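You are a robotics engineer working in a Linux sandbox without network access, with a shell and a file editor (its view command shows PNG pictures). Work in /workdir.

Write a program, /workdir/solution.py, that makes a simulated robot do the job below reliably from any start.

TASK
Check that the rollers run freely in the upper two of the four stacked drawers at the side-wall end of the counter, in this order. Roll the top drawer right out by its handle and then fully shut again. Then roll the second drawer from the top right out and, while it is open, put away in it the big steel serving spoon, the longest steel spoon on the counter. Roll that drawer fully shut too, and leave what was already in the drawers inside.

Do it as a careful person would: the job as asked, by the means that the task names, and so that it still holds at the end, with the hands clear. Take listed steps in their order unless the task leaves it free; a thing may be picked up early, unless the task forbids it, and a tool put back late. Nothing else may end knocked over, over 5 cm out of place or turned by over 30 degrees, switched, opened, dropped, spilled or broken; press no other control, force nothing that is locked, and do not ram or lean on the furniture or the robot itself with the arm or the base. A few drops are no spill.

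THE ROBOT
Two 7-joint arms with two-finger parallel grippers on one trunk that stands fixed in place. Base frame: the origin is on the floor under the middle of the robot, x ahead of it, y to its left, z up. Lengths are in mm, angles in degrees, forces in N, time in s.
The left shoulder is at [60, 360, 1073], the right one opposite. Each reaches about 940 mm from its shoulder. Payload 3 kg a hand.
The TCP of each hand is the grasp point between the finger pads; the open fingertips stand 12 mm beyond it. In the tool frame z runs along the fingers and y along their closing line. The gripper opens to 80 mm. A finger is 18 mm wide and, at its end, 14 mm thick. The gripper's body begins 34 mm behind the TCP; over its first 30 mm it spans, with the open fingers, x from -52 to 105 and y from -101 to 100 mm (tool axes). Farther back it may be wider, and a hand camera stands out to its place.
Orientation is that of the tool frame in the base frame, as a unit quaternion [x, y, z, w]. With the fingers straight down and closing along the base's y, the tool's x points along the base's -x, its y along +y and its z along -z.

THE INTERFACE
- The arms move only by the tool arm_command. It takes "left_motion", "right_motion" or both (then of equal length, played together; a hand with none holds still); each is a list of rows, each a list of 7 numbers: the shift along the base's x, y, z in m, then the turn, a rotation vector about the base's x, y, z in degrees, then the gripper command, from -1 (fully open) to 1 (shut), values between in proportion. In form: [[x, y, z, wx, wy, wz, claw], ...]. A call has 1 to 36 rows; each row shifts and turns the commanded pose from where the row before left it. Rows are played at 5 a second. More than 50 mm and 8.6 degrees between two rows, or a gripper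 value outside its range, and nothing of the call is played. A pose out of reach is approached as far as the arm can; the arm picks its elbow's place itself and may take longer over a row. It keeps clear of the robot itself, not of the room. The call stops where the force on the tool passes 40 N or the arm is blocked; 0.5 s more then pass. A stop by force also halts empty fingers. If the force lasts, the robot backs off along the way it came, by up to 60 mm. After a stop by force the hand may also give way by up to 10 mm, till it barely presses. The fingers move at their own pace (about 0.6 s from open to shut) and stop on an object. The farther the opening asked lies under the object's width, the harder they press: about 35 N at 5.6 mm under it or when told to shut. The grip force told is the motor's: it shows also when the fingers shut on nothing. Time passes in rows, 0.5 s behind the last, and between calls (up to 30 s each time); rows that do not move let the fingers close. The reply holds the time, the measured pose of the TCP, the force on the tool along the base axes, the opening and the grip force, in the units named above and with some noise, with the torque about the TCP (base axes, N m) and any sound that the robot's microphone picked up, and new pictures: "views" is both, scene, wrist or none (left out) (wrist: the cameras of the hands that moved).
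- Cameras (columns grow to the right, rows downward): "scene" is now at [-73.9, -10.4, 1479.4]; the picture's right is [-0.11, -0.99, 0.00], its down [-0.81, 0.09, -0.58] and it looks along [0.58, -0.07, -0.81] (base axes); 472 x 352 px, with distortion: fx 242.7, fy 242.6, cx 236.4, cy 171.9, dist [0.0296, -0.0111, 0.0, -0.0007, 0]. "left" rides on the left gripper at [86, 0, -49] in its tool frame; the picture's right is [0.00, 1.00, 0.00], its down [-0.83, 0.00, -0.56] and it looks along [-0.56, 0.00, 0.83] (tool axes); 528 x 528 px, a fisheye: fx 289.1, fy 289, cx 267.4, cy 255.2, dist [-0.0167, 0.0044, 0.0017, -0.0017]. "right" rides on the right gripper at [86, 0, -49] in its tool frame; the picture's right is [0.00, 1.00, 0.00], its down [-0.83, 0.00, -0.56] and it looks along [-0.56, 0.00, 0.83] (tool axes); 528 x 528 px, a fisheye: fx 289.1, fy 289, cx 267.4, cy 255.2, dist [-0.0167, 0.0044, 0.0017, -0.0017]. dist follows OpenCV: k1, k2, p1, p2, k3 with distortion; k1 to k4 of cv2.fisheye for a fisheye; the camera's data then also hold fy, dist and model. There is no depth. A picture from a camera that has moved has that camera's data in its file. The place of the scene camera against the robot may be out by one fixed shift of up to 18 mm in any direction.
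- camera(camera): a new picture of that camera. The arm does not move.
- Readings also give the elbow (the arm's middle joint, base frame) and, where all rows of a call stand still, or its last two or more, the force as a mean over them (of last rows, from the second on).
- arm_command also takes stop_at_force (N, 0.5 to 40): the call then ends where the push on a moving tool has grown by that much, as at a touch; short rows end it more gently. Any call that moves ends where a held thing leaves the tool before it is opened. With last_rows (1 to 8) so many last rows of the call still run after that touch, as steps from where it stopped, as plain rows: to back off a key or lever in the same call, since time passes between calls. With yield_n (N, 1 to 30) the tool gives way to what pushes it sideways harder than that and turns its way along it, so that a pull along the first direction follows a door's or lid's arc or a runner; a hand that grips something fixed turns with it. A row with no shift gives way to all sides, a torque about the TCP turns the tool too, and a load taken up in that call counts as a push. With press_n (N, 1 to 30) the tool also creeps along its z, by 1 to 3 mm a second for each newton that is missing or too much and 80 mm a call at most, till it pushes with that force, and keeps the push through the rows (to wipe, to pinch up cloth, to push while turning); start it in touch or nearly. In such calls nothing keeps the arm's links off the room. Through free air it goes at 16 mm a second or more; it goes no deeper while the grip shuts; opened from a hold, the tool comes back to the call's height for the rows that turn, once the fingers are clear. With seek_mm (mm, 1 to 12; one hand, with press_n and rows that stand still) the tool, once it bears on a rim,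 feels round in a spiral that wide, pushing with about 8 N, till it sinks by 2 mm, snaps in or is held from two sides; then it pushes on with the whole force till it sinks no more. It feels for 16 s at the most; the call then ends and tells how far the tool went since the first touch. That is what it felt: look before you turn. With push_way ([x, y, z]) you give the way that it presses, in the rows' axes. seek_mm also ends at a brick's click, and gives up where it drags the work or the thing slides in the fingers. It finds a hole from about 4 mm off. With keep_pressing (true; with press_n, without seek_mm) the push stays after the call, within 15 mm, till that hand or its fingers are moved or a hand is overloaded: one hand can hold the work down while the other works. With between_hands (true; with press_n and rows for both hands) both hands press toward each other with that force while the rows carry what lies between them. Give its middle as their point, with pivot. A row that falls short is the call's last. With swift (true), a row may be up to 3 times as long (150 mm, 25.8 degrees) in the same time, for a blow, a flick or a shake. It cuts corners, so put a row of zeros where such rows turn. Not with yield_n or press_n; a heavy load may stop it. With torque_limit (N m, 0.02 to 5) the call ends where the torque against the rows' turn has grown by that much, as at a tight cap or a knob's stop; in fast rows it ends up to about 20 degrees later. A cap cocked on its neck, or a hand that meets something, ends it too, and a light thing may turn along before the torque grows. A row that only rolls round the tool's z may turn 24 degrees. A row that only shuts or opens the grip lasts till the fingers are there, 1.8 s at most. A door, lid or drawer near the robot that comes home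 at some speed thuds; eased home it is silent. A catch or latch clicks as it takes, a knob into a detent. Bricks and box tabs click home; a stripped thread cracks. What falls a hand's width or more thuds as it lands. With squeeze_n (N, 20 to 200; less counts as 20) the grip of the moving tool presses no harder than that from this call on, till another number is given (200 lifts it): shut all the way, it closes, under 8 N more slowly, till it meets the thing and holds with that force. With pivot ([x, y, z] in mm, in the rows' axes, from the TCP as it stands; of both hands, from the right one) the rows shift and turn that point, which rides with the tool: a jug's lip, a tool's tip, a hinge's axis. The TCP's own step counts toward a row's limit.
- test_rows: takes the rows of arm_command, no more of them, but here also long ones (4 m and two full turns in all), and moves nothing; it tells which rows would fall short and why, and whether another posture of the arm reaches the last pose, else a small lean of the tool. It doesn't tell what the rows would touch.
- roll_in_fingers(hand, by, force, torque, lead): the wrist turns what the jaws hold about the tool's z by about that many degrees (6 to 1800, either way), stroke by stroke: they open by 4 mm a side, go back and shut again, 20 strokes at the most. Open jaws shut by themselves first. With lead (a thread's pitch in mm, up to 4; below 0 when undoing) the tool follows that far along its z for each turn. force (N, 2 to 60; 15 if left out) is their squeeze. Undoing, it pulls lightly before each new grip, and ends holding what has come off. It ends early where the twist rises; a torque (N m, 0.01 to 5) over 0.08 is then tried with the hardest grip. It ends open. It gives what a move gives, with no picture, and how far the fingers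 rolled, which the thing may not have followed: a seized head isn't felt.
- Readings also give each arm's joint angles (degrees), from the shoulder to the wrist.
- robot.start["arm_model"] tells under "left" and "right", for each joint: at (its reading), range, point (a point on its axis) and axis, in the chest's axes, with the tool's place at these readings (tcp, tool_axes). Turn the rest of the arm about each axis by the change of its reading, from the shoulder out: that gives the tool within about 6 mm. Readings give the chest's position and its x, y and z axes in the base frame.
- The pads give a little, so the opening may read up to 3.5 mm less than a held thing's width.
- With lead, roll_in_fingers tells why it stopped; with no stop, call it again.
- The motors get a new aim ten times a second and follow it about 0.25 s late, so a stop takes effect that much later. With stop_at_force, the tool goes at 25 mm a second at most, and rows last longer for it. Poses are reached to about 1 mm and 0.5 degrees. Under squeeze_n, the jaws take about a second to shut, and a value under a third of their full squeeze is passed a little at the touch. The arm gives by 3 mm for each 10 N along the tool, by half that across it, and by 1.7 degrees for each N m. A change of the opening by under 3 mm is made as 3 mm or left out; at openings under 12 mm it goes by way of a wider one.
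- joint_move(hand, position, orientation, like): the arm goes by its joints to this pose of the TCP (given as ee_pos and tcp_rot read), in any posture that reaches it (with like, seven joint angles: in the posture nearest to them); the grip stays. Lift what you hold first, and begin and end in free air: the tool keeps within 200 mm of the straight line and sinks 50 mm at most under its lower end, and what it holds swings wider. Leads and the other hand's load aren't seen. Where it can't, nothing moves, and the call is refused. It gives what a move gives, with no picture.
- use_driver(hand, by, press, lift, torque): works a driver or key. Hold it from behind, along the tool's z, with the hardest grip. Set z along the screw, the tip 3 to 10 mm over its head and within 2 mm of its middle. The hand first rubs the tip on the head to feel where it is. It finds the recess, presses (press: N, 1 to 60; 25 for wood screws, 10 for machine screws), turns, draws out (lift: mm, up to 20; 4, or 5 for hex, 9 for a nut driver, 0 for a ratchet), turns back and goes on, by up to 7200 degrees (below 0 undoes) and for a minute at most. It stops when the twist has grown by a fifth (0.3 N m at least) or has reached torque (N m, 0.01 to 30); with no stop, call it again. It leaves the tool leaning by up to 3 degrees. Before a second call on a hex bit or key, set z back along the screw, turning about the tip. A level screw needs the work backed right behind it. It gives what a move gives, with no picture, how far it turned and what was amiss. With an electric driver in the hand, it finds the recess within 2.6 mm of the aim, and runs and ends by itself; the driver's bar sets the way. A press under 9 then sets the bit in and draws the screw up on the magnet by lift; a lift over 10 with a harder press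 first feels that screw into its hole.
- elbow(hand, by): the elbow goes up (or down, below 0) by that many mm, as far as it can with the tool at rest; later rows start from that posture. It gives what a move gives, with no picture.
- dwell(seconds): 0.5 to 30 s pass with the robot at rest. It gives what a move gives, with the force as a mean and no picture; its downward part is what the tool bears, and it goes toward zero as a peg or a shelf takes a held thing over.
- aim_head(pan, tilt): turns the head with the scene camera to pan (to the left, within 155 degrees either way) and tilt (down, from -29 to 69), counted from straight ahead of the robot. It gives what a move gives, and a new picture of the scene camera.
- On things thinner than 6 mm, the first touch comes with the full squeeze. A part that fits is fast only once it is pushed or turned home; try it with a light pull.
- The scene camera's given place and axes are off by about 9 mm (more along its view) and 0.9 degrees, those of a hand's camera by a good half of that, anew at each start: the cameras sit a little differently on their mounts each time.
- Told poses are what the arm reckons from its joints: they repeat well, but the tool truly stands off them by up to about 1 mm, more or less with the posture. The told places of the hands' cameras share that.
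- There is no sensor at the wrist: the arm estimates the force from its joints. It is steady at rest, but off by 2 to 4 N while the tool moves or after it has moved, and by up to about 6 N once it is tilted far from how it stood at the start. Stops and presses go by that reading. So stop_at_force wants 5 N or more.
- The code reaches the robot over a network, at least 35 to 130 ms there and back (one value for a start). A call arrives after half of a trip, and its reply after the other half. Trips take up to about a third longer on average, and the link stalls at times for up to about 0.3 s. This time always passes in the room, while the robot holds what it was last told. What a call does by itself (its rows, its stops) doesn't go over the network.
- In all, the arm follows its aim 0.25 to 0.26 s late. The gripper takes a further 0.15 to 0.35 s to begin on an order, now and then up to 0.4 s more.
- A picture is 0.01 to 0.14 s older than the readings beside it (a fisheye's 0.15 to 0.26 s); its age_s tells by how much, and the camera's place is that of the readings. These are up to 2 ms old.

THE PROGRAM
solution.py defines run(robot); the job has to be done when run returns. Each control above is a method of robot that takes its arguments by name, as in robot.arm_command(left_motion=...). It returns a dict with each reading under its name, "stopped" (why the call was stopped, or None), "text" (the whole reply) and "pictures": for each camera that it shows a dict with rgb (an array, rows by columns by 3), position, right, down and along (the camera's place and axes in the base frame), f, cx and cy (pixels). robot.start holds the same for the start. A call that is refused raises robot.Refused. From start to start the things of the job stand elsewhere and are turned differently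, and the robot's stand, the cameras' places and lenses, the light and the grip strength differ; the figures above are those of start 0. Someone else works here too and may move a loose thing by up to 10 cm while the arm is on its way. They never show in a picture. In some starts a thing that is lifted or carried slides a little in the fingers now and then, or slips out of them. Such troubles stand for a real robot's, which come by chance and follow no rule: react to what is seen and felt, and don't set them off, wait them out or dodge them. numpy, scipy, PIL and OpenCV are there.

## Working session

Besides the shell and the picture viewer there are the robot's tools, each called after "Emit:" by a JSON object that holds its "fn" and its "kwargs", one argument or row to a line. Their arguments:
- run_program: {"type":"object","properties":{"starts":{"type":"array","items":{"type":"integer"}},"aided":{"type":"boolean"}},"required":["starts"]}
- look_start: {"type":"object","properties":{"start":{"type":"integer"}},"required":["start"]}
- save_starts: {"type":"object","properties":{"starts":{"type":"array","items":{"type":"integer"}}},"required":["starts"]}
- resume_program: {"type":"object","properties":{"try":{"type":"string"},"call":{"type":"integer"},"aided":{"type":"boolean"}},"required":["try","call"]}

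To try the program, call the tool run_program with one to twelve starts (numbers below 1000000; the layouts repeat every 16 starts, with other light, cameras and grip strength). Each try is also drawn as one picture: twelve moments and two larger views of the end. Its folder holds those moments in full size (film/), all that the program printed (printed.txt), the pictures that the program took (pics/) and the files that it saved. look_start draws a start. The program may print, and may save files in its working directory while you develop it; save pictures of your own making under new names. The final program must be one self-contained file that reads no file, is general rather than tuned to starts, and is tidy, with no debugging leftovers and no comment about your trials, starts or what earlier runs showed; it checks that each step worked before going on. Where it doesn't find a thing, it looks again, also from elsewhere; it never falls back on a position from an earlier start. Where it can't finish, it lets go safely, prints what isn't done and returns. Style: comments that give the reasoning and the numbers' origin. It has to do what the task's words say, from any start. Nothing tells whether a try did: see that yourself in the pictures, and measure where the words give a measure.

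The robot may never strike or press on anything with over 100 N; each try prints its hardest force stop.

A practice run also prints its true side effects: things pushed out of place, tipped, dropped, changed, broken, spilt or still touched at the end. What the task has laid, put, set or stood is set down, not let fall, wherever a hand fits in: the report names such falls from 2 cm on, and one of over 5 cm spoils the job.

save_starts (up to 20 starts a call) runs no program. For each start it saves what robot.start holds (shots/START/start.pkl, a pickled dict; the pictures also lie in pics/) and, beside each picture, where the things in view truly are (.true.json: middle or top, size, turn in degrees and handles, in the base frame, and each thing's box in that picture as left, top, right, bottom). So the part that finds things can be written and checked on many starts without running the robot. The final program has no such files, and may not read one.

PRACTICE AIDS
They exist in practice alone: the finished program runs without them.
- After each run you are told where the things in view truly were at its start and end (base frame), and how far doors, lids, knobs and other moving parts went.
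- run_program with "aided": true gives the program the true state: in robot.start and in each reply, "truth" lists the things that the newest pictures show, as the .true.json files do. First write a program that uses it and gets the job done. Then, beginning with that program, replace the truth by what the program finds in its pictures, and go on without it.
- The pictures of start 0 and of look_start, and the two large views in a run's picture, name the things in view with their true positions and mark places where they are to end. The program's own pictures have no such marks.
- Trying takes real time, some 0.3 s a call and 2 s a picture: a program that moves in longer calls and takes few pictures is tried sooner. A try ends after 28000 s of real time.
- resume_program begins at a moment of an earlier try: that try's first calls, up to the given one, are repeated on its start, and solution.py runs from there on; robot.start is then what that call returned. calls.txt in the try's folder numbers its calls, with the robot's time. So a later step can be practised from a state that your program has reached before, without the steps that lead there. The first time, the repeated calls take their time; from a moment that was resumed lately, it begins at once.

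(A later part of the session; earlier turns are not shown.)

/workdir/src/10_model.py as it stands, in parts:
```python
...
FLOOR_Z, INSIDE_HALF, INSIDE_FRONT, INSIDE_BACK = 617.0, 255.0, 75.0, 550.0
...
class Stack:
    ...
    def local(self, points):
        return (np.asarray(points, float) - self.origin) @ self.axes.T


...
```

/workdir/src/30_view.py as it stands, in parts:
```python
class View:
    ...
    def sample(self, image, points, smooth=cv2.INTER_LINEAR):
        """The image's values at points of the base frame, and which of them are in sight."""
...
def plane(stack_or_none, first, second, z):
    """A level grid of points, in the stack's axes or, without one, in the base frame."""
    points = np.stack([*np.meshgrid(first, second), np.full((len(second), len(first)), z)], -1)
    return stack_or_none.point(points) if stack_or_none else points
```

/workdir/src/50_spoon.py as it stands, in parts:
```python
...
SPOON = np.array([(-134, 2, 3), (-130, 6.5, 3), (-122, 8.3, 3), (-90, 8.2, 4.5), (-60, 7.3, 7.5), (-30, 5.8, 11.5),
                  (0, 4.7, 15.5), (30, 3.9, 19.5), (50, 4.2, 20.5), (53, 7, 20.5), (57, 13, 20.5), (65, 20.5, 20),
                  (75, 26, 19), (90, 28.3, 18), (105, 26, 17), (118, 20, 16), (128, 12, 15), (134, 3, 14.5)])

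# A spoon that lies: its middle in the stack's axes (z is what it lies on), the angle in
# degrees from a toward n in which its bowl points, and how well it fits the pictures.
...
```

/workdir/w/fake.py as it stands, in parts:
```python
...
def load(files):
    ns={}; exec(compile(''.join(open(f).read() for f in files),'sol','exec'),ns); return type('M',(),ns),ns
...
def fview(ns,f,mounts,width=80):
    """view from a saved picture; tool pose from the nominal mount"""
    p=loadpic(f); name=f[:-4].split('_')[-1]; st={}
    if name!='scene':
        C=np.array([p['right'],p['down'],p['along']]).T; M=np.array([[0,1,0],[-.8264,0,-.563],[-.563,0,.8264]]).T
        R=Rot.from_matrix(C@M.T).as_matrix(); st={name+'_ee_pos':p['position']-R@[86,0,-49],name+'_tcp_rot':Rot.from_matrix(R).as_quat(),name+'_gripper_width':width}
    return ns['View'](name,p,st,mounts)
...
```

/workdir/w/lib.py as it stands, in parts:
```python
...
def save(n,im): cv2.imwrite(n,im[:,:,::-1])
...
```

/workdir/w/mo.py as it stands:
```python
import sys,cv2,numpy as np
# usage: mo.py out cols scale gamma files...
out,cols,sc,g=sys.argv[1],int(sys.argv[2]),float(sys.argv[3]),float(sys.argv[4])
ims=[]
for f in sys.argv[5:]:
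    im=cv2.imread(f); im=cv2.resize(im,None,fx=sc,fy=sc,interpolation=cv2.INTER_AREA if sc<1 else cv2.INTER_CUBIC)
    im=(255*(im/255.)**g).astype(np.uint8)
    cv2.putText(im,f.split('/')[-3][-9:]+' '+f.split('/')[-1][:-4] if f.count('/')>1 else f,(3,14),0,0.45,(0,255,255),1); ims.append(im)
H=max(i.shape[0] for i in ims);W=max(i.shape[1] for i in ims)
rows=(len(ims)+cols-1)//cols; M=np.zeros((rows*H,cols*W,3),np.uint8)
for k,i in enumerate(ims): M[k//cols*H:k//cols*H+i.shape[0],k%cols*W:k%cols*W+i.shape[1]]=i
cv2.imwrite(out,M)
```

```bash
cd /workdir && wc -l src/*.py; for k in 1 3 8 10 11; do echo == $k; grep -A12 lanes runs/011_start$k/log.txt | cut -c1-170; done; grep -B3 -A3 '40 N\|passed' runs/011_start3/log.txt | cut -c1-200
```

```text
  145 src/10_model.py
  174 src/20_motion.py
   66 src/30_view.py
  121 src/40_stack.py
   81 src/50_spoon.py
   34 src/55_lanes.py
  199 src/60_job.py
  198 src/70_putaway.py
 1018 total
== 1
96.1 lanes [[0.1, 25.0, 90.0], [0.1, 25.0, -90.0], [1.5, 130.0, 90.0], [1.8, 130.0, -90.0], [30.9, -30.0, -90.0]]
96.1 plan right 3 merit 53 gap 88 slack 22 75 108
100.7 at look over the counter [-151. -130. 1130.] [ 8. 30.  5. 71.  7. 65. 54.] miss 0.7
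101.8     true spoon [-143.  -40.  916.] 4 tilt 0 [905.0, 927.0]
101.8 search 905.0 [-150.  -40.  905.] 4.5 0.56
101.8 plan right 60 merit 56 gap 45 slack 44 184 480
101.8 plan right 0 merit -inf gap 194 slack -2 0 256
101.8 plan right 0 merit -inf gap 194 slack -2 0 1024
101.8 TROUBLE the right arm has no clear way to the spoon
101.8 plan right 3 merit 52 gap 227 slack 45 69 120
114.3 at wait over the counter [-249. -131. 1130.] [ 8. 22.  2. 79. -0. 78. 54.] miss 1.4
118.7 roll 25 25.2 10.8 [-9.  2.  3.] None
120.9   stop left [-45.7   2.  654.3] 10.8 stopped in row 8 (left hand): the force on the tool changed by as much as was asked; the commanded pose now li click
== 3
97.2 lanes [[0.1, 25.0, 90.0], [0.1, 25.0, -90.0], [1.5, 130.0, 90.0], [1.9, 130.0, -90.0], [28.6, -30.0, -90.0]]
97.2 plan right 3 merit 53 gap 89 slack 21 70 108
101.8 at look over the counter [-150. -130. 1130.] [ 8. 31.  6. 70.  7. 65. 54.] miss 0.6
102.9     true spoon [-178. -141.  916.] 123 tilt 0 [905.0, 927.0]
102.9 search 905.0 [-178. -142.  905.] 123.5 0.61
102.9 plan right 0 merit 57 gap 45 slack 41 283 480
102.9 plan right 0 merit -inf gap 45 slack 41 0 256
102.9 plan right 0 merit -inf gap 45 slack 41 0 1024
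102.9 TROUBLE the right arm has no clear way to the spoon
102.9 plan right 3 merit 52 gap 226 slack 43 48 120
115.0 at wait over the counter [-249. -129. 1131.] [ 8. 22.  2. 79. -1. 78. 54.] miss 1.7
119.5 roll 25 23.3 10.7 [-9. -1.  1.] None
121.4   stop left [-44.8   2.5 654.3] 10.7 stopped in row 7 (left hand): the force on the tool changed by as much as was asked; the commanded pose now li click
== 8
94.2 lanes [[0.3, 130.0, 90.0], [0.8, 20.0, 90.0], [0.9, 20.0, -90.0], [1.5, 130.0, -90.0], [34.8, -35.0, -90.0]]
94.2 plan right 0 merit 56 gap 94 slack 22 87 108
99.0 at look over the counter [-150. -129. 1130.] [ 5. 41.  7. 50. -5. 89. 56.] miss 0.6
100.0     true spoon [-100. -151.  916.] 62 tilt 0 [905.0, 927.0]
100.0 search 905.0 [ -99. -148.  905.] 61.0 0.6
100.0 plan right 6 merit 50 gap 38 slack 24 127 480
100.0 plan right 0 merit -inf gap 181 slack -0 0 256
100.0 plan right 0 merit -inf gap 181 slack -0 0 1024
100.0 TROUBLE the right arm has no clear way to the spoon
100.0 plan right 0 merit 57 gap 227 slack 22 79 120
110.8 at wait over the counter [-150. -130. 1130.] [ 5. 42.  7. 48. -5. 90. 56.] miss 0.2
115.3 roll 25 24.7 10.8 [3. 4. 1.] None
117.2   stop left [-4.540e+01  4.000e-01  6.548e+02] 10.8 stopped in row 7 (left hand): the force on the tool changed by as much as was asked; the commanded pose now li c
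== 10
97.1 lanes [[0.3, 25.0, -90.0], [0.3, 25.0, 90.0], [1.4, 130.0, 90.0], [1.8, 130.0, -90.0], [33.9, -30.0, -90.0]]
97.1 plan right 0 merit 56 gap 94 slack 21 87 108
102.0 at look over the counter [-150. -129. 1130.] [ 5. 41.  8. 49. -5. 89. 55.] miss 1.4
103.0     true spoon [-179. -209.  916.] 165 tilt 0 [905.0, 927.0]
103.0 search 905.0 [-181. -199.  905.] 161.5 0.51
103.0 plan right 9 merit 43 gap 28 slack 22 213 480
103.0 plan right 0 merit -inf gap 7 slack 22 0 256
103.0 plan right 0 merit -inf gap 7 slack 22 0 1024
103.0 TROUBLE the right arm has no clear way to the spoon
103.0 plan right 0 merit 57 gap 227 slack 21 78 120
113.5 at wait over the counter [-150. -131. 1129.] [ 5. 42.  8. 49. -5. 90. 55.] miss 1.1
117.9 roll 25 24.3 10.8 [-6. -3.  2.] None
119.8   stop left [-45.1   2.8 654. ] 10.8 stopped in row 7 (left hand): the force on the tool changed by as much as was asked; the commanded pose now li click
== 11
94.1 lanes [[0.5, 25.0, 90.0], [0.5, 25.0, -90.0], [1.1, 130.0, 90.0], [1.3, 130.0, -90.0], [31.2, -30.0, -90.0]]
94.1 plan right 0 merit 56 gap 94 slack 22 87 108
99.0 at look over the counter [-150. -130. 1130.] [ 7. 41.  2. 49. -2. 89. 54.] miss 0.3
100.1     true spoon [ -94. -186.  916.] 167 tilt 0 [905.0, 927.0]
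100.1 search 905.0 [ -96. -186.  905.] 167.0 0.65
100.1 plan right 9 merit 42 gap 28 slack 19 111 480
100.1 plan right 0 merit -inf gap -1 slack 1 0 256
100.1 plan right 0 merit -inf gap -1 slack 1 0 1024
100.1 TROUBLE the right arm has no clear way to the spoon
100.1 plan right 0 merit 57 gap 227 slack 22 79 120
110.9 at wait over the counter [-149. -130. 1130.] [ 8. 41.  2. 49. -2. 90. 54.] miss 1.0
115.3 roll 25 22.4 10.9 [-3. -4.  2.] None
117.2   stop left [-44.8   5.  654.3] 10.9 stopped in row 6 (left hand): the force on the tool changed by as much as was asked; the commanded pose now li click
67.6 at the handle [-45.  74. 653.] [ 12.  71.  11.  83. 147.  46. -85.] miss 0.9
68.7     true spoon [-178. -140.  916.] 123 tilt 0 [905.0, 927.0]
68.7 fit [87, 86, 42, 68] [-1.70e+00  6.00e-01  7.97e+02] 1.1 [ 2.2  2.   2.8 -0.2 -0.3 -0. ]
74.0   stop left [-44.4   2.1 654.2] 10.7 stopped in row 1 (left hand): the force on the tool passed its limit at 40 N (the readings are from after the  None
76.2 grip 10.7 [-44.4   2.1 654.2] 40.8
77.6 roll 20 17.8 10.7 [-0. -7. -3.] None
81.8 roll 435.0 437.3 10.7 [ 7. -2. -0.] None
```

```bash
cd /workdir && for k in 4 5 9; do echo == $k; grep -A200 lanes runs/011_start$k/log.txt | grep -v plan | cut -c1-170; done
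```

```text
== 4
93.3 lanes [[0.3, 25.0, -90.0], [0.3, 25.0, 90.0], [1.4, 130.0, 90.0], [1.8, 130.0, -90.0], [30.9, -30.0, -90.0]]
97.8 at look over the counter [-150. -130. 1130.] [ 6. 22.  5. 80. -2. 78. 55.] miss 0.6
98.9     true spoon [-153. -144.  916.] -35 tilt 0 [905.0, 927.0]
98.9 search 905.0 [-150. -147.  905.] 325.5 0.65
107.5 at the spoon [-141. -153. 1050.] [-2. 28. 14. 83. -7. 69.  1.] miss 0.6
107.5 choice (10, -1, 0, 0, 0) (np.float64(0.2564400641657412), np.int64(25), -90) 40
108.6     true spoon [-153. -144.  916.] -35 tilt 0 [905.0, 927.0]
108.6 search 905.0 [-149. -148.  905.] 326.0 0.66
114.9     true spoon [-153. -144.  916.] -35 tilt 0 [905.0, 927.0]
114.9 low Spoon(middle=array([-142.9200103, -152.       ,  905.       ]), angle=np.float64(325.5), score=0.26642724871635437)
120.3 pick 8.1 [-140.3 -154.   920.2] 28.9
121.3 leg [-141. -153.  954.] 10.0
122.4     true spoon [-160. -137.  916.] -36 tilt 3 [904.0, 928.0]
128.2 at look over the counter [-150. -131. 1130.] [ 6. 22.  5. 80. -2. 78. 55.] miss 0.8
129.3     true spoon [-160. -137.  916.] -36 tilt 3 [904.0, 928.0]
129.3 search 905.0 [-162. -136.  905.] 325.0 0.66
137.5 at the spoon [-153. -142. 1050.] [-0. 25. 11. 88. -5. 68.  1.] miss 0.7
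137.5 choice (10, -1, 0, 0, 0) (np.float64(0.2564400641657412), np.int64(25), -90) 40
138.6     true spoon [-160. -137.  916.] -36 tilt 3 [904.0, 928.0]
138.6 search 905.0 [-155. -141.  905.] 325.0 0.64
144.7     true spoon [-160. -137.  916.] -36 tilt 3 [904.0, 928.0]
144.7 low Spoon(middle=array([-159.95729132, -139.        ,  905.        ]), angle=np.float64(323.0), score=0.30883681774139404)
150.1 pick 8.1 [-147.6 -146.8  919.6] 29.3
151.2 leg [-147. -147.  955.] 10.0
152.3     true spoon [-166. -134.  916.] -33 tilt 0 [905.0, 927.0]
158.3 at look over the counter [-150. -129. 1131.] [ 7. 22.  3. 80. -1. 78. 55.] miss 0.9
159.4     true spoon [-166. -134.  916.] -33 tilt 0 [905.0, 927.0]
159.4 search 905.0 [-163. -136.  905.] 327.5 0.67
167.2 at the spoon [-154. -142. 1050.] [ 1. 24. 10. 88. -4. 67. -2.] miss 0.8
167.2 choice (10, -1, 0, 0, 0) (np.float64(0.2564400641657412), np.int64(25), -90) 40
168.3     true spoon [-166. -134.  916.] -33 tilt 0 [905.0, 927.0]
168.3 search 905.0 [-161. -137.  905.] 328.0 0.66
174.2     true spoon [-166. -134.  916.] -33 tilt 0 [905.0, 927.0]
174.2 low Spoon(middle=array([-157.12386496, -140.        ,  905.        ]), angle=np.float64(327.5), score=0.30252766609191895)
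179.8 pick 8.1 [-152.8 -142.7  919.7] 29.6
180.7 leg [-153. -143.  954.] 8.1
181.8     true spoon [-168. -133.  950.] -32 tilt 2 [938.0, 962.0]
183.1 leg [-152.  -91.  955.] 8.1
184.1     true spoon [-166.  -82.  951.] -33 tilt 2 [939.0, 963.0]
188.0 leg [ 31. 194. 955.] 8.1
189.0     true spoon [ 21. 208. 951.] -50 tilt 2 [939.0, 963.0]
192.2 leg [ 31. 197. 701.] 8.1
193.3     true spoon [ 20. 210. 698.] -50 tilt 4 [679.0, 717.0]
195.8 leg [ 25. 227. 702.] 8.1
196.8     true spoon [ 26. 245. 698.] -90 tilt 7 [670.0, 726.0]
200.9   stop right [ 25.6 227.2 631.7] 8.1 stopped in row 16 (right hand): the force on the tool changed by as much as was asked; the commanded pose now  None
200.9 laid [0.3 0.4 0.2] 8.1
210.9 at look into the drawer [-30. 214. 901.] [38. 32.  3. 99. -2. 49. 87.] miss 0.9
212.0     true spoon [ 26. 244. 627.] -90 tilt 0 [617.0, 638.0]
212.0 search 617.0 [ 79. 186. 617.] 270.5 0.68
217.6 at wait over the counter [-150. -130. 1130.] [14. 22. -6. 80.  2. 78. 53.] miss 0.7
222.1 roll 25 22.3 11.5 [-5.  1. -2.] None
224.0   stop left [ 45.3   2.6 654.4] 11.5 stopped in row 7 (left hand): the force on the tool changed by as much as was asked; the commanded pose now li click
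224.0 roll -15 1.1 11.5 [3. 4. 1.] click
== 5
91.7 lanes [[0.1, 25.0, 90.0], [0.2, 25.0, -90.0], [0.6, 130.0, 90.0], [1.1, 130.0, -90.0], [28.2, -30.0, -90.0]]
96.2 at look over the counter [-150. -130. 1131.] [-6. 20. 12. 83. -4. 77. 51.] miss 0.9
97.3     true spoon [-144. -140.  916.] 73 tilt 0 [905.0, 927.0]
97.3 search 905.0 [-142. -137.  905.] 73.5 0.55
103.7 at the spoon [-140. -128. 1050.] [-3. 23.  9. 90. -4. 67. 68.] miss 0.6
103.7 choice (10, 1, 0, 0, 0) (np.float64(0.14540817520266625), np.int64(25), 90) 40
104.8     true spoon [-144. -140.  916.] 73 tilt 0 [905.0, 927.0]
104.8 search 905.0 [-141. -135.  905.] 73.5 0.55
110.7     true spoon [-183. -131.  916.] 82 tilt 17 [897.0, 936.0]
110.7 low Spoon(middle=array([-147.34873633, -141.        ,  905.        ]), angle=np.float64(70.5), score=0.07129160314798355)
116.2 pick 0.0 [-138.  -125.4  919.6] 24.2
125.9 at look over the counter [-149. -129. 1130.] [-6. 20. 12. 83. -4. 77. 51.] miss 0.9
126.9     true spoon [-183. -131.  916.] 82 tilt 17 [897.0, 936.0]
126.9 search 905.0 [-181. -129.  905.] 82.0 0.63
135.0 at the spoon [-180. -119. 1050.] [ -6.  17.  10. 100.  -3.  64.  57.] miss 0.2
135.0 choice (10, 1, 0, 0, 0) (np.float64(0.14540817520266625), np.int64(25), 90) 40
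136.1     true spoon [-183. -131.  916.] 82 tilt 17 [897.0, 936.0]
136.1 search 905.0 [-181. -128.  905.] 82.0 0.68
141.2     true spoon [-183. -131.  916.] 82 tilt 17 [897.0, 936.0]
141.2 low Spoon(middle=array([-179.34735408, -133.        ,  905.        ]), angle=np.float64(80.0), score=0.5650482773780823)
146.6 pick 8.1 [-180.  -117.5  919.3] 31.0
147.6 leg [-181. -118.  955.] 8.1
148.6     true spoon [-184. -131.  951.] 83 tilt 16 [932.0, 970.0]
149.9 leg [-180.  -68.  955.] 8.1
150.9     true spoon [-183.  -82.  951.] 83 tilt 16 [933.0, 970.0]
154.8 leg [ 19. 211. 954.] 8.1
155.8     true spoon [ 27. 200. 952.] 131 tilt 16 [931.0, 972.0]
158.9 leg [ 20. 211. 702.] 8.1
160.0     true spoon [ 27. 200. 698.] 132 tilt 20 [677.0, 719.0]
162.4 leg [ 25. 246. 701.] 8.1
163.5     true spoon [ 24. 232. 698.] 92 tilt 20 [676.0, 720.0]
167.6   stop right [ 26.2 245.7 631.6] 8.1 stopped in row 16 (right hand): the force on the tool changed by as much as was asked; the commanded pose now  None
167.6 laid [1.3 0.5 0.1] 8.1
177.9 at look into the drawer [-30. 214. 900.] [ 24.  26.  13. 110.  -8.  45.  86.] miss 0.4
178.9     true spoon [ 18. 232. 628.] 92 tilt 14 [609.0, 646.0]
178.9 search 617.0 [ 82. 182. 617.] 269.0 0.7
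184.6 at wait over the counter [-150. -130. 1129.] [ 1. 20.  4. 82. -1. 77. 49.] miss 0.8
188.9 roll 25 24.0 11.5 [-5.  0.  0.] None
190.8   stop left [ 45.5   4.3 654.9] 11.5 stopped in row 7 (left hand): the force on the tool changed by as much as was asked; the commanded pose now li click
190.8 roll -15 0.6 11.5 [3. 3. 0.] click
== 9
89.9 lanes [[7.3, 20.0, 90.0], [7.3, 20.0, -90.0], [16.7, 130.0, 90.0], [16.9, 130.0, -90.0], [42.6, -35.0, -90.0]]
94.3 at look over the counter [-150. -129. 1131.] [-14.  -7.  18. 118.   2.  69.  48.] miss 1.2
95.4     true spoon [-110. -116.  916.] -59 tilt 0 [905.0, 927.0]
95.4 search 905.0 [-106. -122.  905.] 301.0 0.61
103.0 at the spoon [-101. -130. 1050.] [-11.   4.  19. 118.  -1.  59.  23.] miss 0.3
103.0 choice (10, -1, 0, 0, 0) (np.float64(7.332050130908377), np.int64(20), -90) 40
104.1     true spoon [-110. -116.  916.] -59 tilt 0 [905.0, 927.0]
104.1 search 905.0 [-106. -122.  905.] 301.0 0.58
110.2     true spoon [-110. -116.  916.] -59 tilt 0 [905.0, 927.0]
110.2 low Spoon(middle=array([-102.28193327, -128.        ,  905.        ]), angle=np.float64(300.5), score=0.3037787675857544)
115.6 pick 8.4 [-101.1 -131.3  919.1] 28.1
116.6 leg [-101. -131.  954.] 8.4
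117.7     true spoon [-109. -116.  951.] -59 tilt 1 [939.0, 963.0]
119.2 leg [-101.  -81.  954.] 8.4
120.4     true spoon [-110.  -65.  951.] -59 tilt 1 [938.0, 964.0]
123.5 leg [ 27. 132. 954.] 8.4
124.6     true spoon [ 15. 146. 951.] -50 tilt 1 [939.0, 963.0]
127.8 leg [ 26. 133. 701.] 8.4
128.8     true spoon [ 14. 147. 698.] -50 tilt 1 [686.0, 710.0]
131.2 leg [ 20. 111. 701.] 8.4
132.3     true spoon [ 19. 129. 698.] -89 tilt 1 [686.0, 711.0]
136.5   stop right [ 20.6 111.5 630.6] 8.4 stopped in row 16 (right hand): the force on the tool changed by as much as was asked; the commanded pose now  None
136.5 laid [ 0.8  0.1 -0.9] 8.4
146.7 at look into the drawer [-30. 157. 900.] [ 20.  11.  19. 133.  -6.  36.  89.] miss 0.4
147.9     true spoon [ 20. 129. 627.] -90 tilt 0 [617.0, 638.0]
147.9 search 617.0 [ 80.  58. 617.] 269.0 0.68
153.4 at wait over the counter [-150. -129. 1130.] [  2.  -6.   2. 117.   0.  70.  50.] miss 1.0
156.8 roll 25 24.0 11.3 [ 2. -4.  2.] None
158.8   stop left [ 45.1   3.6 653.5] 11.3 stopped in row 8 (left hand): the force on the tool changed by as much as was asked; the commanded pose now li click
158.8 roll -15 0.3 11.3 [ 1. -5.  2.] click
```

```bash
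cd /workdir/w && cat > ds.py <<'E'
from fake import *
import os
def dataset(ns,pat='../runs/01*'):
    out=[]
    for d in sorted(glob.glob(pat)):
        if not os.path.exists(d+'/views.txt'): continue
        L=[json.loads(l) for l in open(d+'/views.txt')][1:]; pics={}
        for f in sorted(glob.glob(d+'/pics/*right.png'))[1:]: pics.setdefault(tuple(np.round(json.load(open(f[:-4]+'.json'))['position'])),[]).append(f)
        for l in L:
            fs=pics.get(tuple(np.round(l['pos'][0]))) or [v for k,v in pics.items() if v and np.abs(np.array(k)-l['pos'][0]).max()<1.1][:1] and [v for k,v in pics.items() if v and np.abs(np.array(k)-l['pos'][0]).max()<1.1][0]
            if not fs: continue
            f=fs.pop(0); st=ns['Stack'](*l['stack']); eye=st.local(l['pos'][0]); t=l['spoon']
            r=dict(f=f,st=st,m={k:np.array(v) for k,v in l['mounts'].items()},slid=l['slid'],width=l['width'],eye=eye,t=t,c=None,ang=None)
            if t:
                u=np.array([np.cos(np.radians(t['yaw'])),np.sin(np.radians(t['yaw'])),0])@st.axes.T
                r['c'],r['ang']=st.local(t['centre']),np.degrees(np.arctan2(u[1],u[0]))
            on=t and abs(r['c'][2]-916)<4 and r['c'][1]<0; ind=t and r['c'][2]<680 and l['width']>20
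            if l['slid'][1]<100: kind='other'
            elif l['width']<20: kind='held'
            elif eye[2]>1150: kind='over' if on else 'bare'
            elif eye[2]>1060: kind='hover' if on else 'barehover'
            elif eye[2]>985 and eye[1]<100: kind='low'
            else: kind='drawer' if ind else 'empty'
            r['kind']=kind; out.append(r)
    return out
def view(ns,r): return fview(ns,r['f'],r['m'],r['width'])
def serr(sp,r):
    d=sp.middle[:2]-r['c'][:2]; ang=r['ang']; u=np.array([np.cos(np.radians(ang)),np.sin(np.radians(ang))])
    return np.array([d@u,u[0]*d[1]-u[1]*d[0],(sp.angle-ang+180)%360-180])
SRC=['../src/10_model.py','../src/30_view.py','../src/40_stack.py','../src/50_spoon.py']
E
cat > v1.py <<'E'
from ds import *
import collections
M,ns=load(SRC); D=dataset(ns); print(collections.Counter(r['kind'] for r in D))
ims=[]
for r in [r for r in D if r['kind']=='over' and r['f'].split('/')[2] in('010_start0','011_start1','011_start10','011_start9')]:
    v=view(ns,r); c=r['c']; A=c[0]+np.arange(-170,170.); B=c[1]+np.arange(-130,130.)
    im,_=v.sample(v.rgb,ns['plane'](r['st'],A,B,920)); F=ns['edge_field']([v],r['st'],A,B,920,1.0)
    hsv=np.dstack([(np.angle(F)%(2*np.pi))/2/np.pi*180,255+0*F.real,np.abs(F)*255]).astype(np.uint8)
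    t,_=v.sample(v.tones,ns['plane'](r['st'],A,B,920)); 
    ims.append(np.hstack([im.clip(0,255),cv2.cvtColor(hsv,cv2.COLOR_HSV2RGB),np.dstack([128+150*t[...,1]]*3).clip(0,255),np.dstack([128+300*t[...,2]]*3).clip(0,255)]).astype(np.uint8))
save('o.png',cv2.resize(np.vstack(ims),None,fx=1.25,fy=1.25))
E
python3 v1.py
```

```text
Counter({'held': 37, 'other': 26, 'empty': 24, 'over': 15, 'hover': 10, 'low': 10, 'drawer': 7})
```

View /workdir/w/o.png

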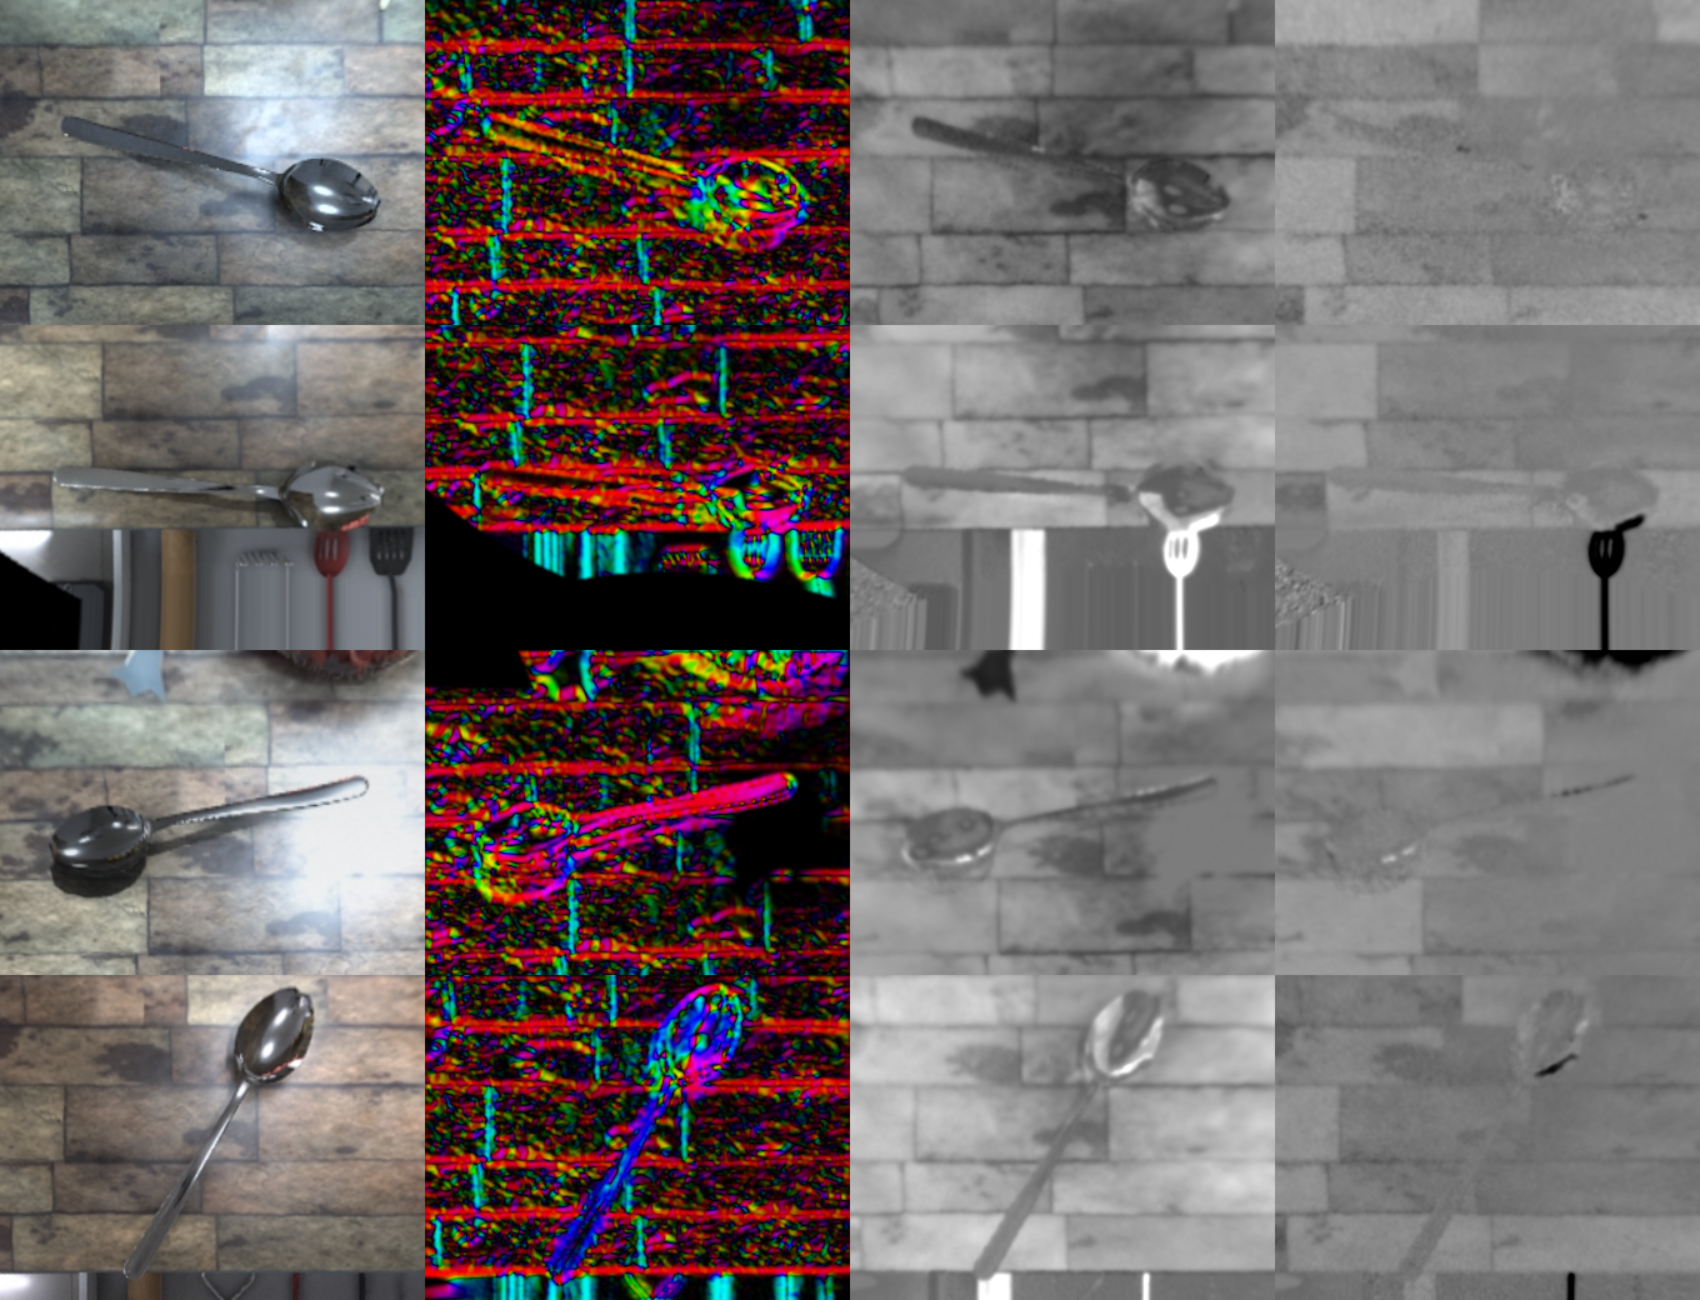

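```bash
cd /workdir && sed -n 56,100p runs/011_start4/calls.txt | cut -c1-220; ls runs/011_start4/pics/*right.png | tail -22 | head -18 | xargs python3 w/mo.py w/o.png 6 0.55 0.7
```

```text
56 115.0 s camera
57 117.6 s arm_command
58 120.3 s arm_command
59 121.3 s arm_command
60 122.4 s dwell
61 122.4 s camera
62 125.2 s arm_command
63 126.8 s arm_command
64 128.2 s arm_command
65 129.3 s dwell
66 129.3 s camera
67 136.1 s arm_command
68 137.5 s arm_command
69 138.6 s dwell
70 138.6 s camera
71 143.6 s arm_command
72 144.7 s dwell
73 144.7 s camera
74 147.6 s arm_command
75 150.1 s arm_command
76 151.2 s arm_command
77 152.3 s dwell
78 152.3 s camera
79 155.3 s arm_command
80 157.0 s arm_command
81 158.3 s arm_command
82 159.4 s dwell
83 159.4 s camera
84 165.8 s arm_command
85 167.2 s arm_command
86 168.3 s dwell
87 168.3 s camera
88 173.1 s arm_command
89 174.2 s dwell
90 174.3 s camera
91 177.1 s arm_command
92 179.8 s arm_command
93 180.7 s arm_command
94 181.8 s dwell
95 181.9 s camera
96 183.1 s arm_command
97 184.1 s dwell
98 184.2 s camera
99 188.0 s arm_command
100 189.0 s dwell
```

View /workdir/w/o.png

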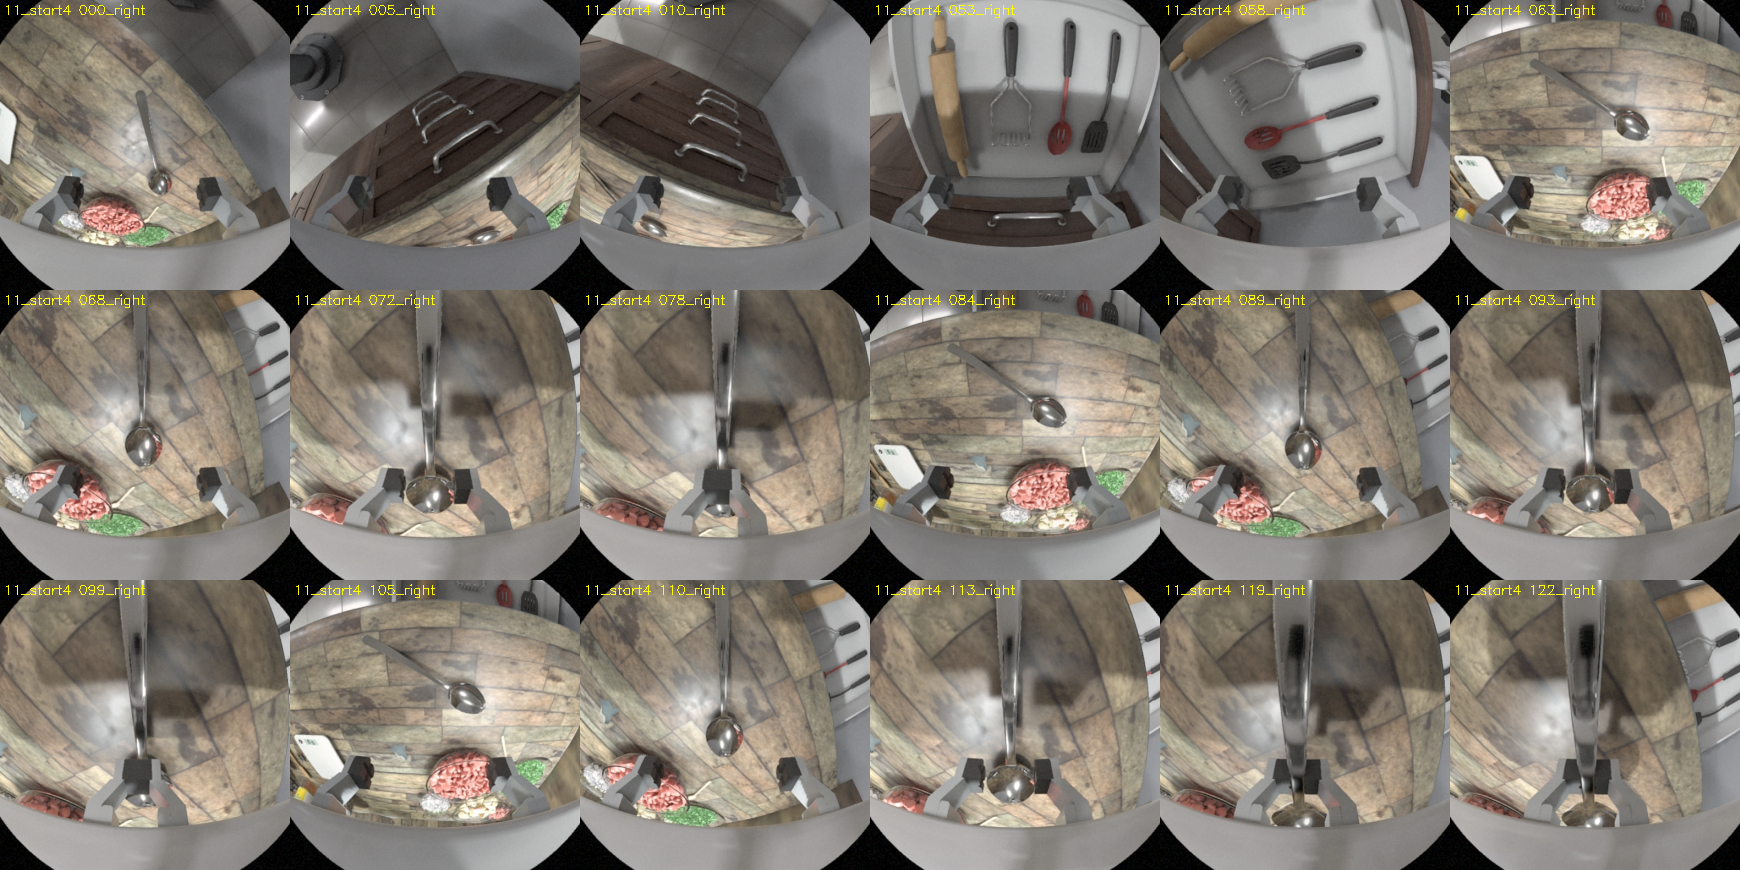

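```bash
cd /workdir && ls runs/011_start4/pics/*right.png | tail -6 | xargs python3 w/mo.py w/o.png 3 1 0.7
```

```text
(no output)
```

View /workdir/w/o.png

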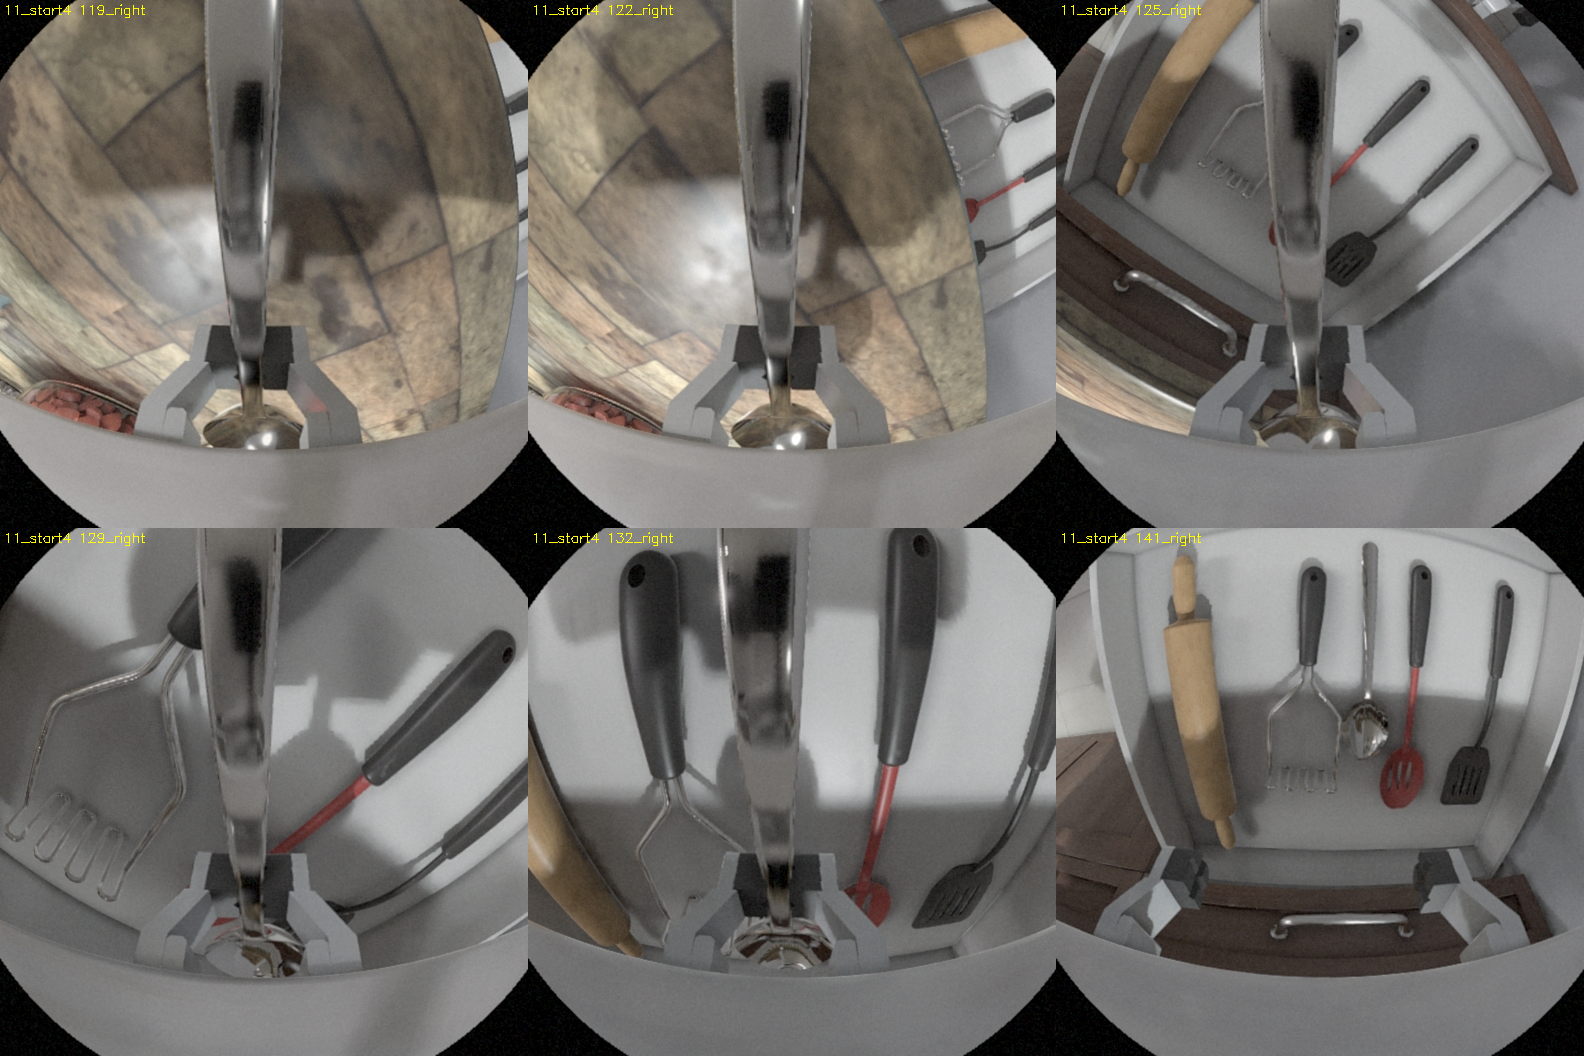

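```bash
cd /workdir && cat > src/55_lanes.py <<'E'


# A place for the spoon in the drawer: its cost, its a, the spoon's angle, and the degrees by
# which the hand leans toward the side wall there.
Lane = namedtuple("Lane", "cost a angle lean")


def free_lanes(views, stack, out):
    """Lanes for the spoon, lengthwise like the other utensils with its middle at n = out; best first."""
    cell = 2.0
    along, outs = np.arange(-250, 251, cell), out + np.arange(-140, 141, cell)
    clutter = np.ones((len(outs), len(along)))
    for view in views:
        tones, seen = view.sample(view.tones, plane(stack, along, outs, FLOOR_Z + 15))
        # The floor is plain and the counter's shadow falls straight across it, so the median
        # of a row is bare floor. The arm's own shadow lies elsewhere in each view.
        floor = np.ma.median(np.ma.array(tones, mask=np.dstack([~seen] * 3)), axis=1).filled(0)
        odd = np.clip((np.linalg.norm(tones - floor[:, None], axis=-1) - 0.15) / 0.4, 0, 1)
        clutter = np.minimum(clutter, np.where(seen, odd, 1))
    # Utensils lie flat, so none is taller than wide: what is over 36 mm wide is taken to be
    # 55 mm tall, like a rolling pin, and the rest 30 mm, like a raised handle.
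    things = ((ndimage.grey_opening(clutter, size=(18, 18)), 55), (clutter, 30))
    lanes = []
    for angle, lean in itertools.product((90, -90), (0, 9, -9)):
        lengthwise = (outs[:, None] - out) * np.sign(angle)
        at_hand = np.abs(lengthwise - GRIP_AT)
        half = np.where(at_hand < 20, GRIP_OPENING / 2 + 14, np.interp(lengthwise, SPOON[:, 0], SPOON[:, 1], 0, 0))
        trials = []
        for a in np.arange(-130, 131, 5.0):  # the gripper's body has to stay off the side walls
            footprint = np.clip((half + 16 - np.abs(along - a)) / 16, 0, 1)
            underside = 50 - (along - a) * np.sin(np.radians(lean))
            body = (np.abs(along - a) < 110) & (at_hand < 35)
            overlap = clutter * footprint + sum(thing * body * np.clip((tall - underside) / 5, 0, 1) for thing, tall in things)
            trials.append(Lane(overlap.sum() * cell ** 2 / 100 + abs(lean) / 4, a, angle, lean))  # cost in cm2
        while trials:
            lanes.append(min(trials))
            trials = [lane for lane in trials if abs(lane.a - lanes[-1].a) > 50]
    return sorted(lanes)
E
python3 - <<'E'
s=open('src/50_spoon.py').read()
s=s.replace("""# A spoon that lies:""","""# It is held by the edges of its neck, where its weight centres, with the fingers this far apart before.
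GRIP_AT, GRIP_OPENING = 24.0, 32.0

# A spoon that lies:""")
open('src/50_spoon.py','w').write(s)
E
cat > w/t_lane.py <<'E'
from ds import *
M,ns=load(SRC+['../src/55_lanes.py']); np.set_printoptions(linewidth=200,suppress=True)
D=[r for r in dataset(ns) if r['kind']=='empty']
for i in range(0,len(D),2):
    r=D[i]; s=r['slid'][1]; V=[view(ns,x) for x in D[i:i+2]]
    print(r['f'].split('/')[2],' '.join('%.1f:%d/%d/%d'%l for l in ns['free_lanes'](V,r['st'],max(s-239,min(122,s-223)))[:14]))
E
cd w; python3 t_lane.py
```

```text
010_start0 0.4:20/90/0 0.5:25/-90/0 2.5:130/90/0 2.7:20/90/-9 2.7:20/90/9 2.8:25/-90/-9 2.8:25/-90/9 3.2:-95/90/9 4.3:125/-90/0 4.8:130/90/-9 4.8:130/90/9 5.5:-80/-90/9 6.6:125/-90/-9 6.6:125/-90/9
011_start1 0.2:25/-90/0 0.3:25/90/0 0.7:130/90/0 1.4:130/-90/0 2.4:25/-90/-9 2.4:25/-90/9 2.5:25/90/9 2.6:25/90/-9 2.8:-95/90/9 3.0:130/90/-9 3.0:130/90/9 3.7:130/-90/-9 3.7:130/-90/9 3.7:-75/-90/9
011_start10 0.2:20/90/0 0.3:25/-90/0 0.8:130/90/0 1.5:130/-90/0 2.4:20/90/-9 2.4:20/90/9 2.6:25/-90/-9 2.6:25/-90/9 2.9:-100/90/9 3.0:130/90/-9 3.0:130/90/9 3.8:130/-90/-9 3.8:130/-90/9 4.3:-100/-90/9
011_start11 0.5:130/90/0 0.7:20/90/0 0.8:25/-90/0 1.1:130/-90/0 2.7:130/90/-9 2.7:130/90/9 2.9:-105/90/9 2.9:20/90/9 3.0:20/90/-9 3.0:25/-90/-9 3.0:25/-90/9 3.4:130/-90/-9 3.4:130/-90/9 3.7:-95/-90/9
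011_start12 0.2:20/-90/0 0.2:15/90/0 0.9:125/90/0 2.0:125/-90/0 2.4:20/-90/-9 2.4:20/-90/9 2.5:-100/90/9 2.5:15/90/-9 2.5:15/90/9 3.1:125/90/-9 3.1:125/90/9 3.9:-95/-90/9 4.2:125/-90/-9 4.2:125/-90/9
011_start2 0.1:20/90/0 0.1:25/-90/0 0.6:130/90/0 1.8:130/-90/0 2.4:20/90/-9 2.4:20/90/9 2.4:25/-90/-9 2.4:25/-90/9 2.9:130/90/-9 2.9:130/90/9 2.9:-100/90/9 4.0:130/-90/-9 4.0:130/-90/9 5.0:-90/-90/9
011_start3 0.1:25/-90/0 0.2:20/90/0 0.8:130/90/0 1.6:130/-90/0 2.3:-100/90/9 2.4:25/-90/-9 2.4:25/-90/9 2.4:20/90/-9 2.4:20/90/9 2.8:-90/-90/9 3.0:130/90/-9 3.0:130/90/9 3.9:130/-90/-9 3.9:130/-90/9
011_start4 0.3:20/90/0 0.4:25/-90/0 0.8:130/90/0 1.8:130/-90/0 2.5:20/90/-9 2.5:20/90/9 2.6:25/-90/-9 2.6:25/-90/9 3.0:130/90/-9 3.0:130/90/9 3.5:-95/90/9 4.0:130/-90/-9 4.0:130/-90/9 5.0:-85/-90/9
011_start5 0.2:130/90/0 0.2:20/90/0 0.2:25/-90/0 1.2:130/-90/0 2.4:130/90/-9 2.4:130/90/9 2.4:20/90/-9 2.4:20/90/9 2.4:25/-90/-9 2.4:25/-90/9 3.0:-100/90/9 3.4:130/-90/-9 3.4:130/-90/9 3.7:-85/-90/9
011_start6 0.4:20/90/0 0.5:25/-90/0 0.7:130/90/0 1.9:130/-90/0 2.4:-100/90/9 2.6:20/90/-9 2.6:20/90/9 2.7:25/-90/-9 2.7:25/-90/9 2.9:130/90/-9 2.9:130/90/9 3.2:-95/-90/9 4.1:130/-90/-9 4.1:130/-90/9
011_start8 0.7:125/90/0 0.9:20/90/0 1.1:25/-90/0 1.8:125/-90/0 2.9:125/90/-9 2.9:125/90/9 3.0:-105/90/9 3.2:20/90/-9 3.2:20/90/9 3.3:25/-90/-9 3.3:25/-90/9 4.1:125/-90/-9 4.1:125/-90/9 4.3:-95/-90/9
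011_start9 1.6:15/-90/0 3.1:20/-90/-9 3.6:15/-90/9 4.2:-90/-90/9 5.2:20/90/9 7.2:-100/90/9 7.3:20/90/0 7.4:20/90/-9 8.2:125/-90/0 9.3:125/-90/-9 10.3:125/-90/9 12.9:125/90/-9 13.7:130/90/0 15.2:130/90/9
```

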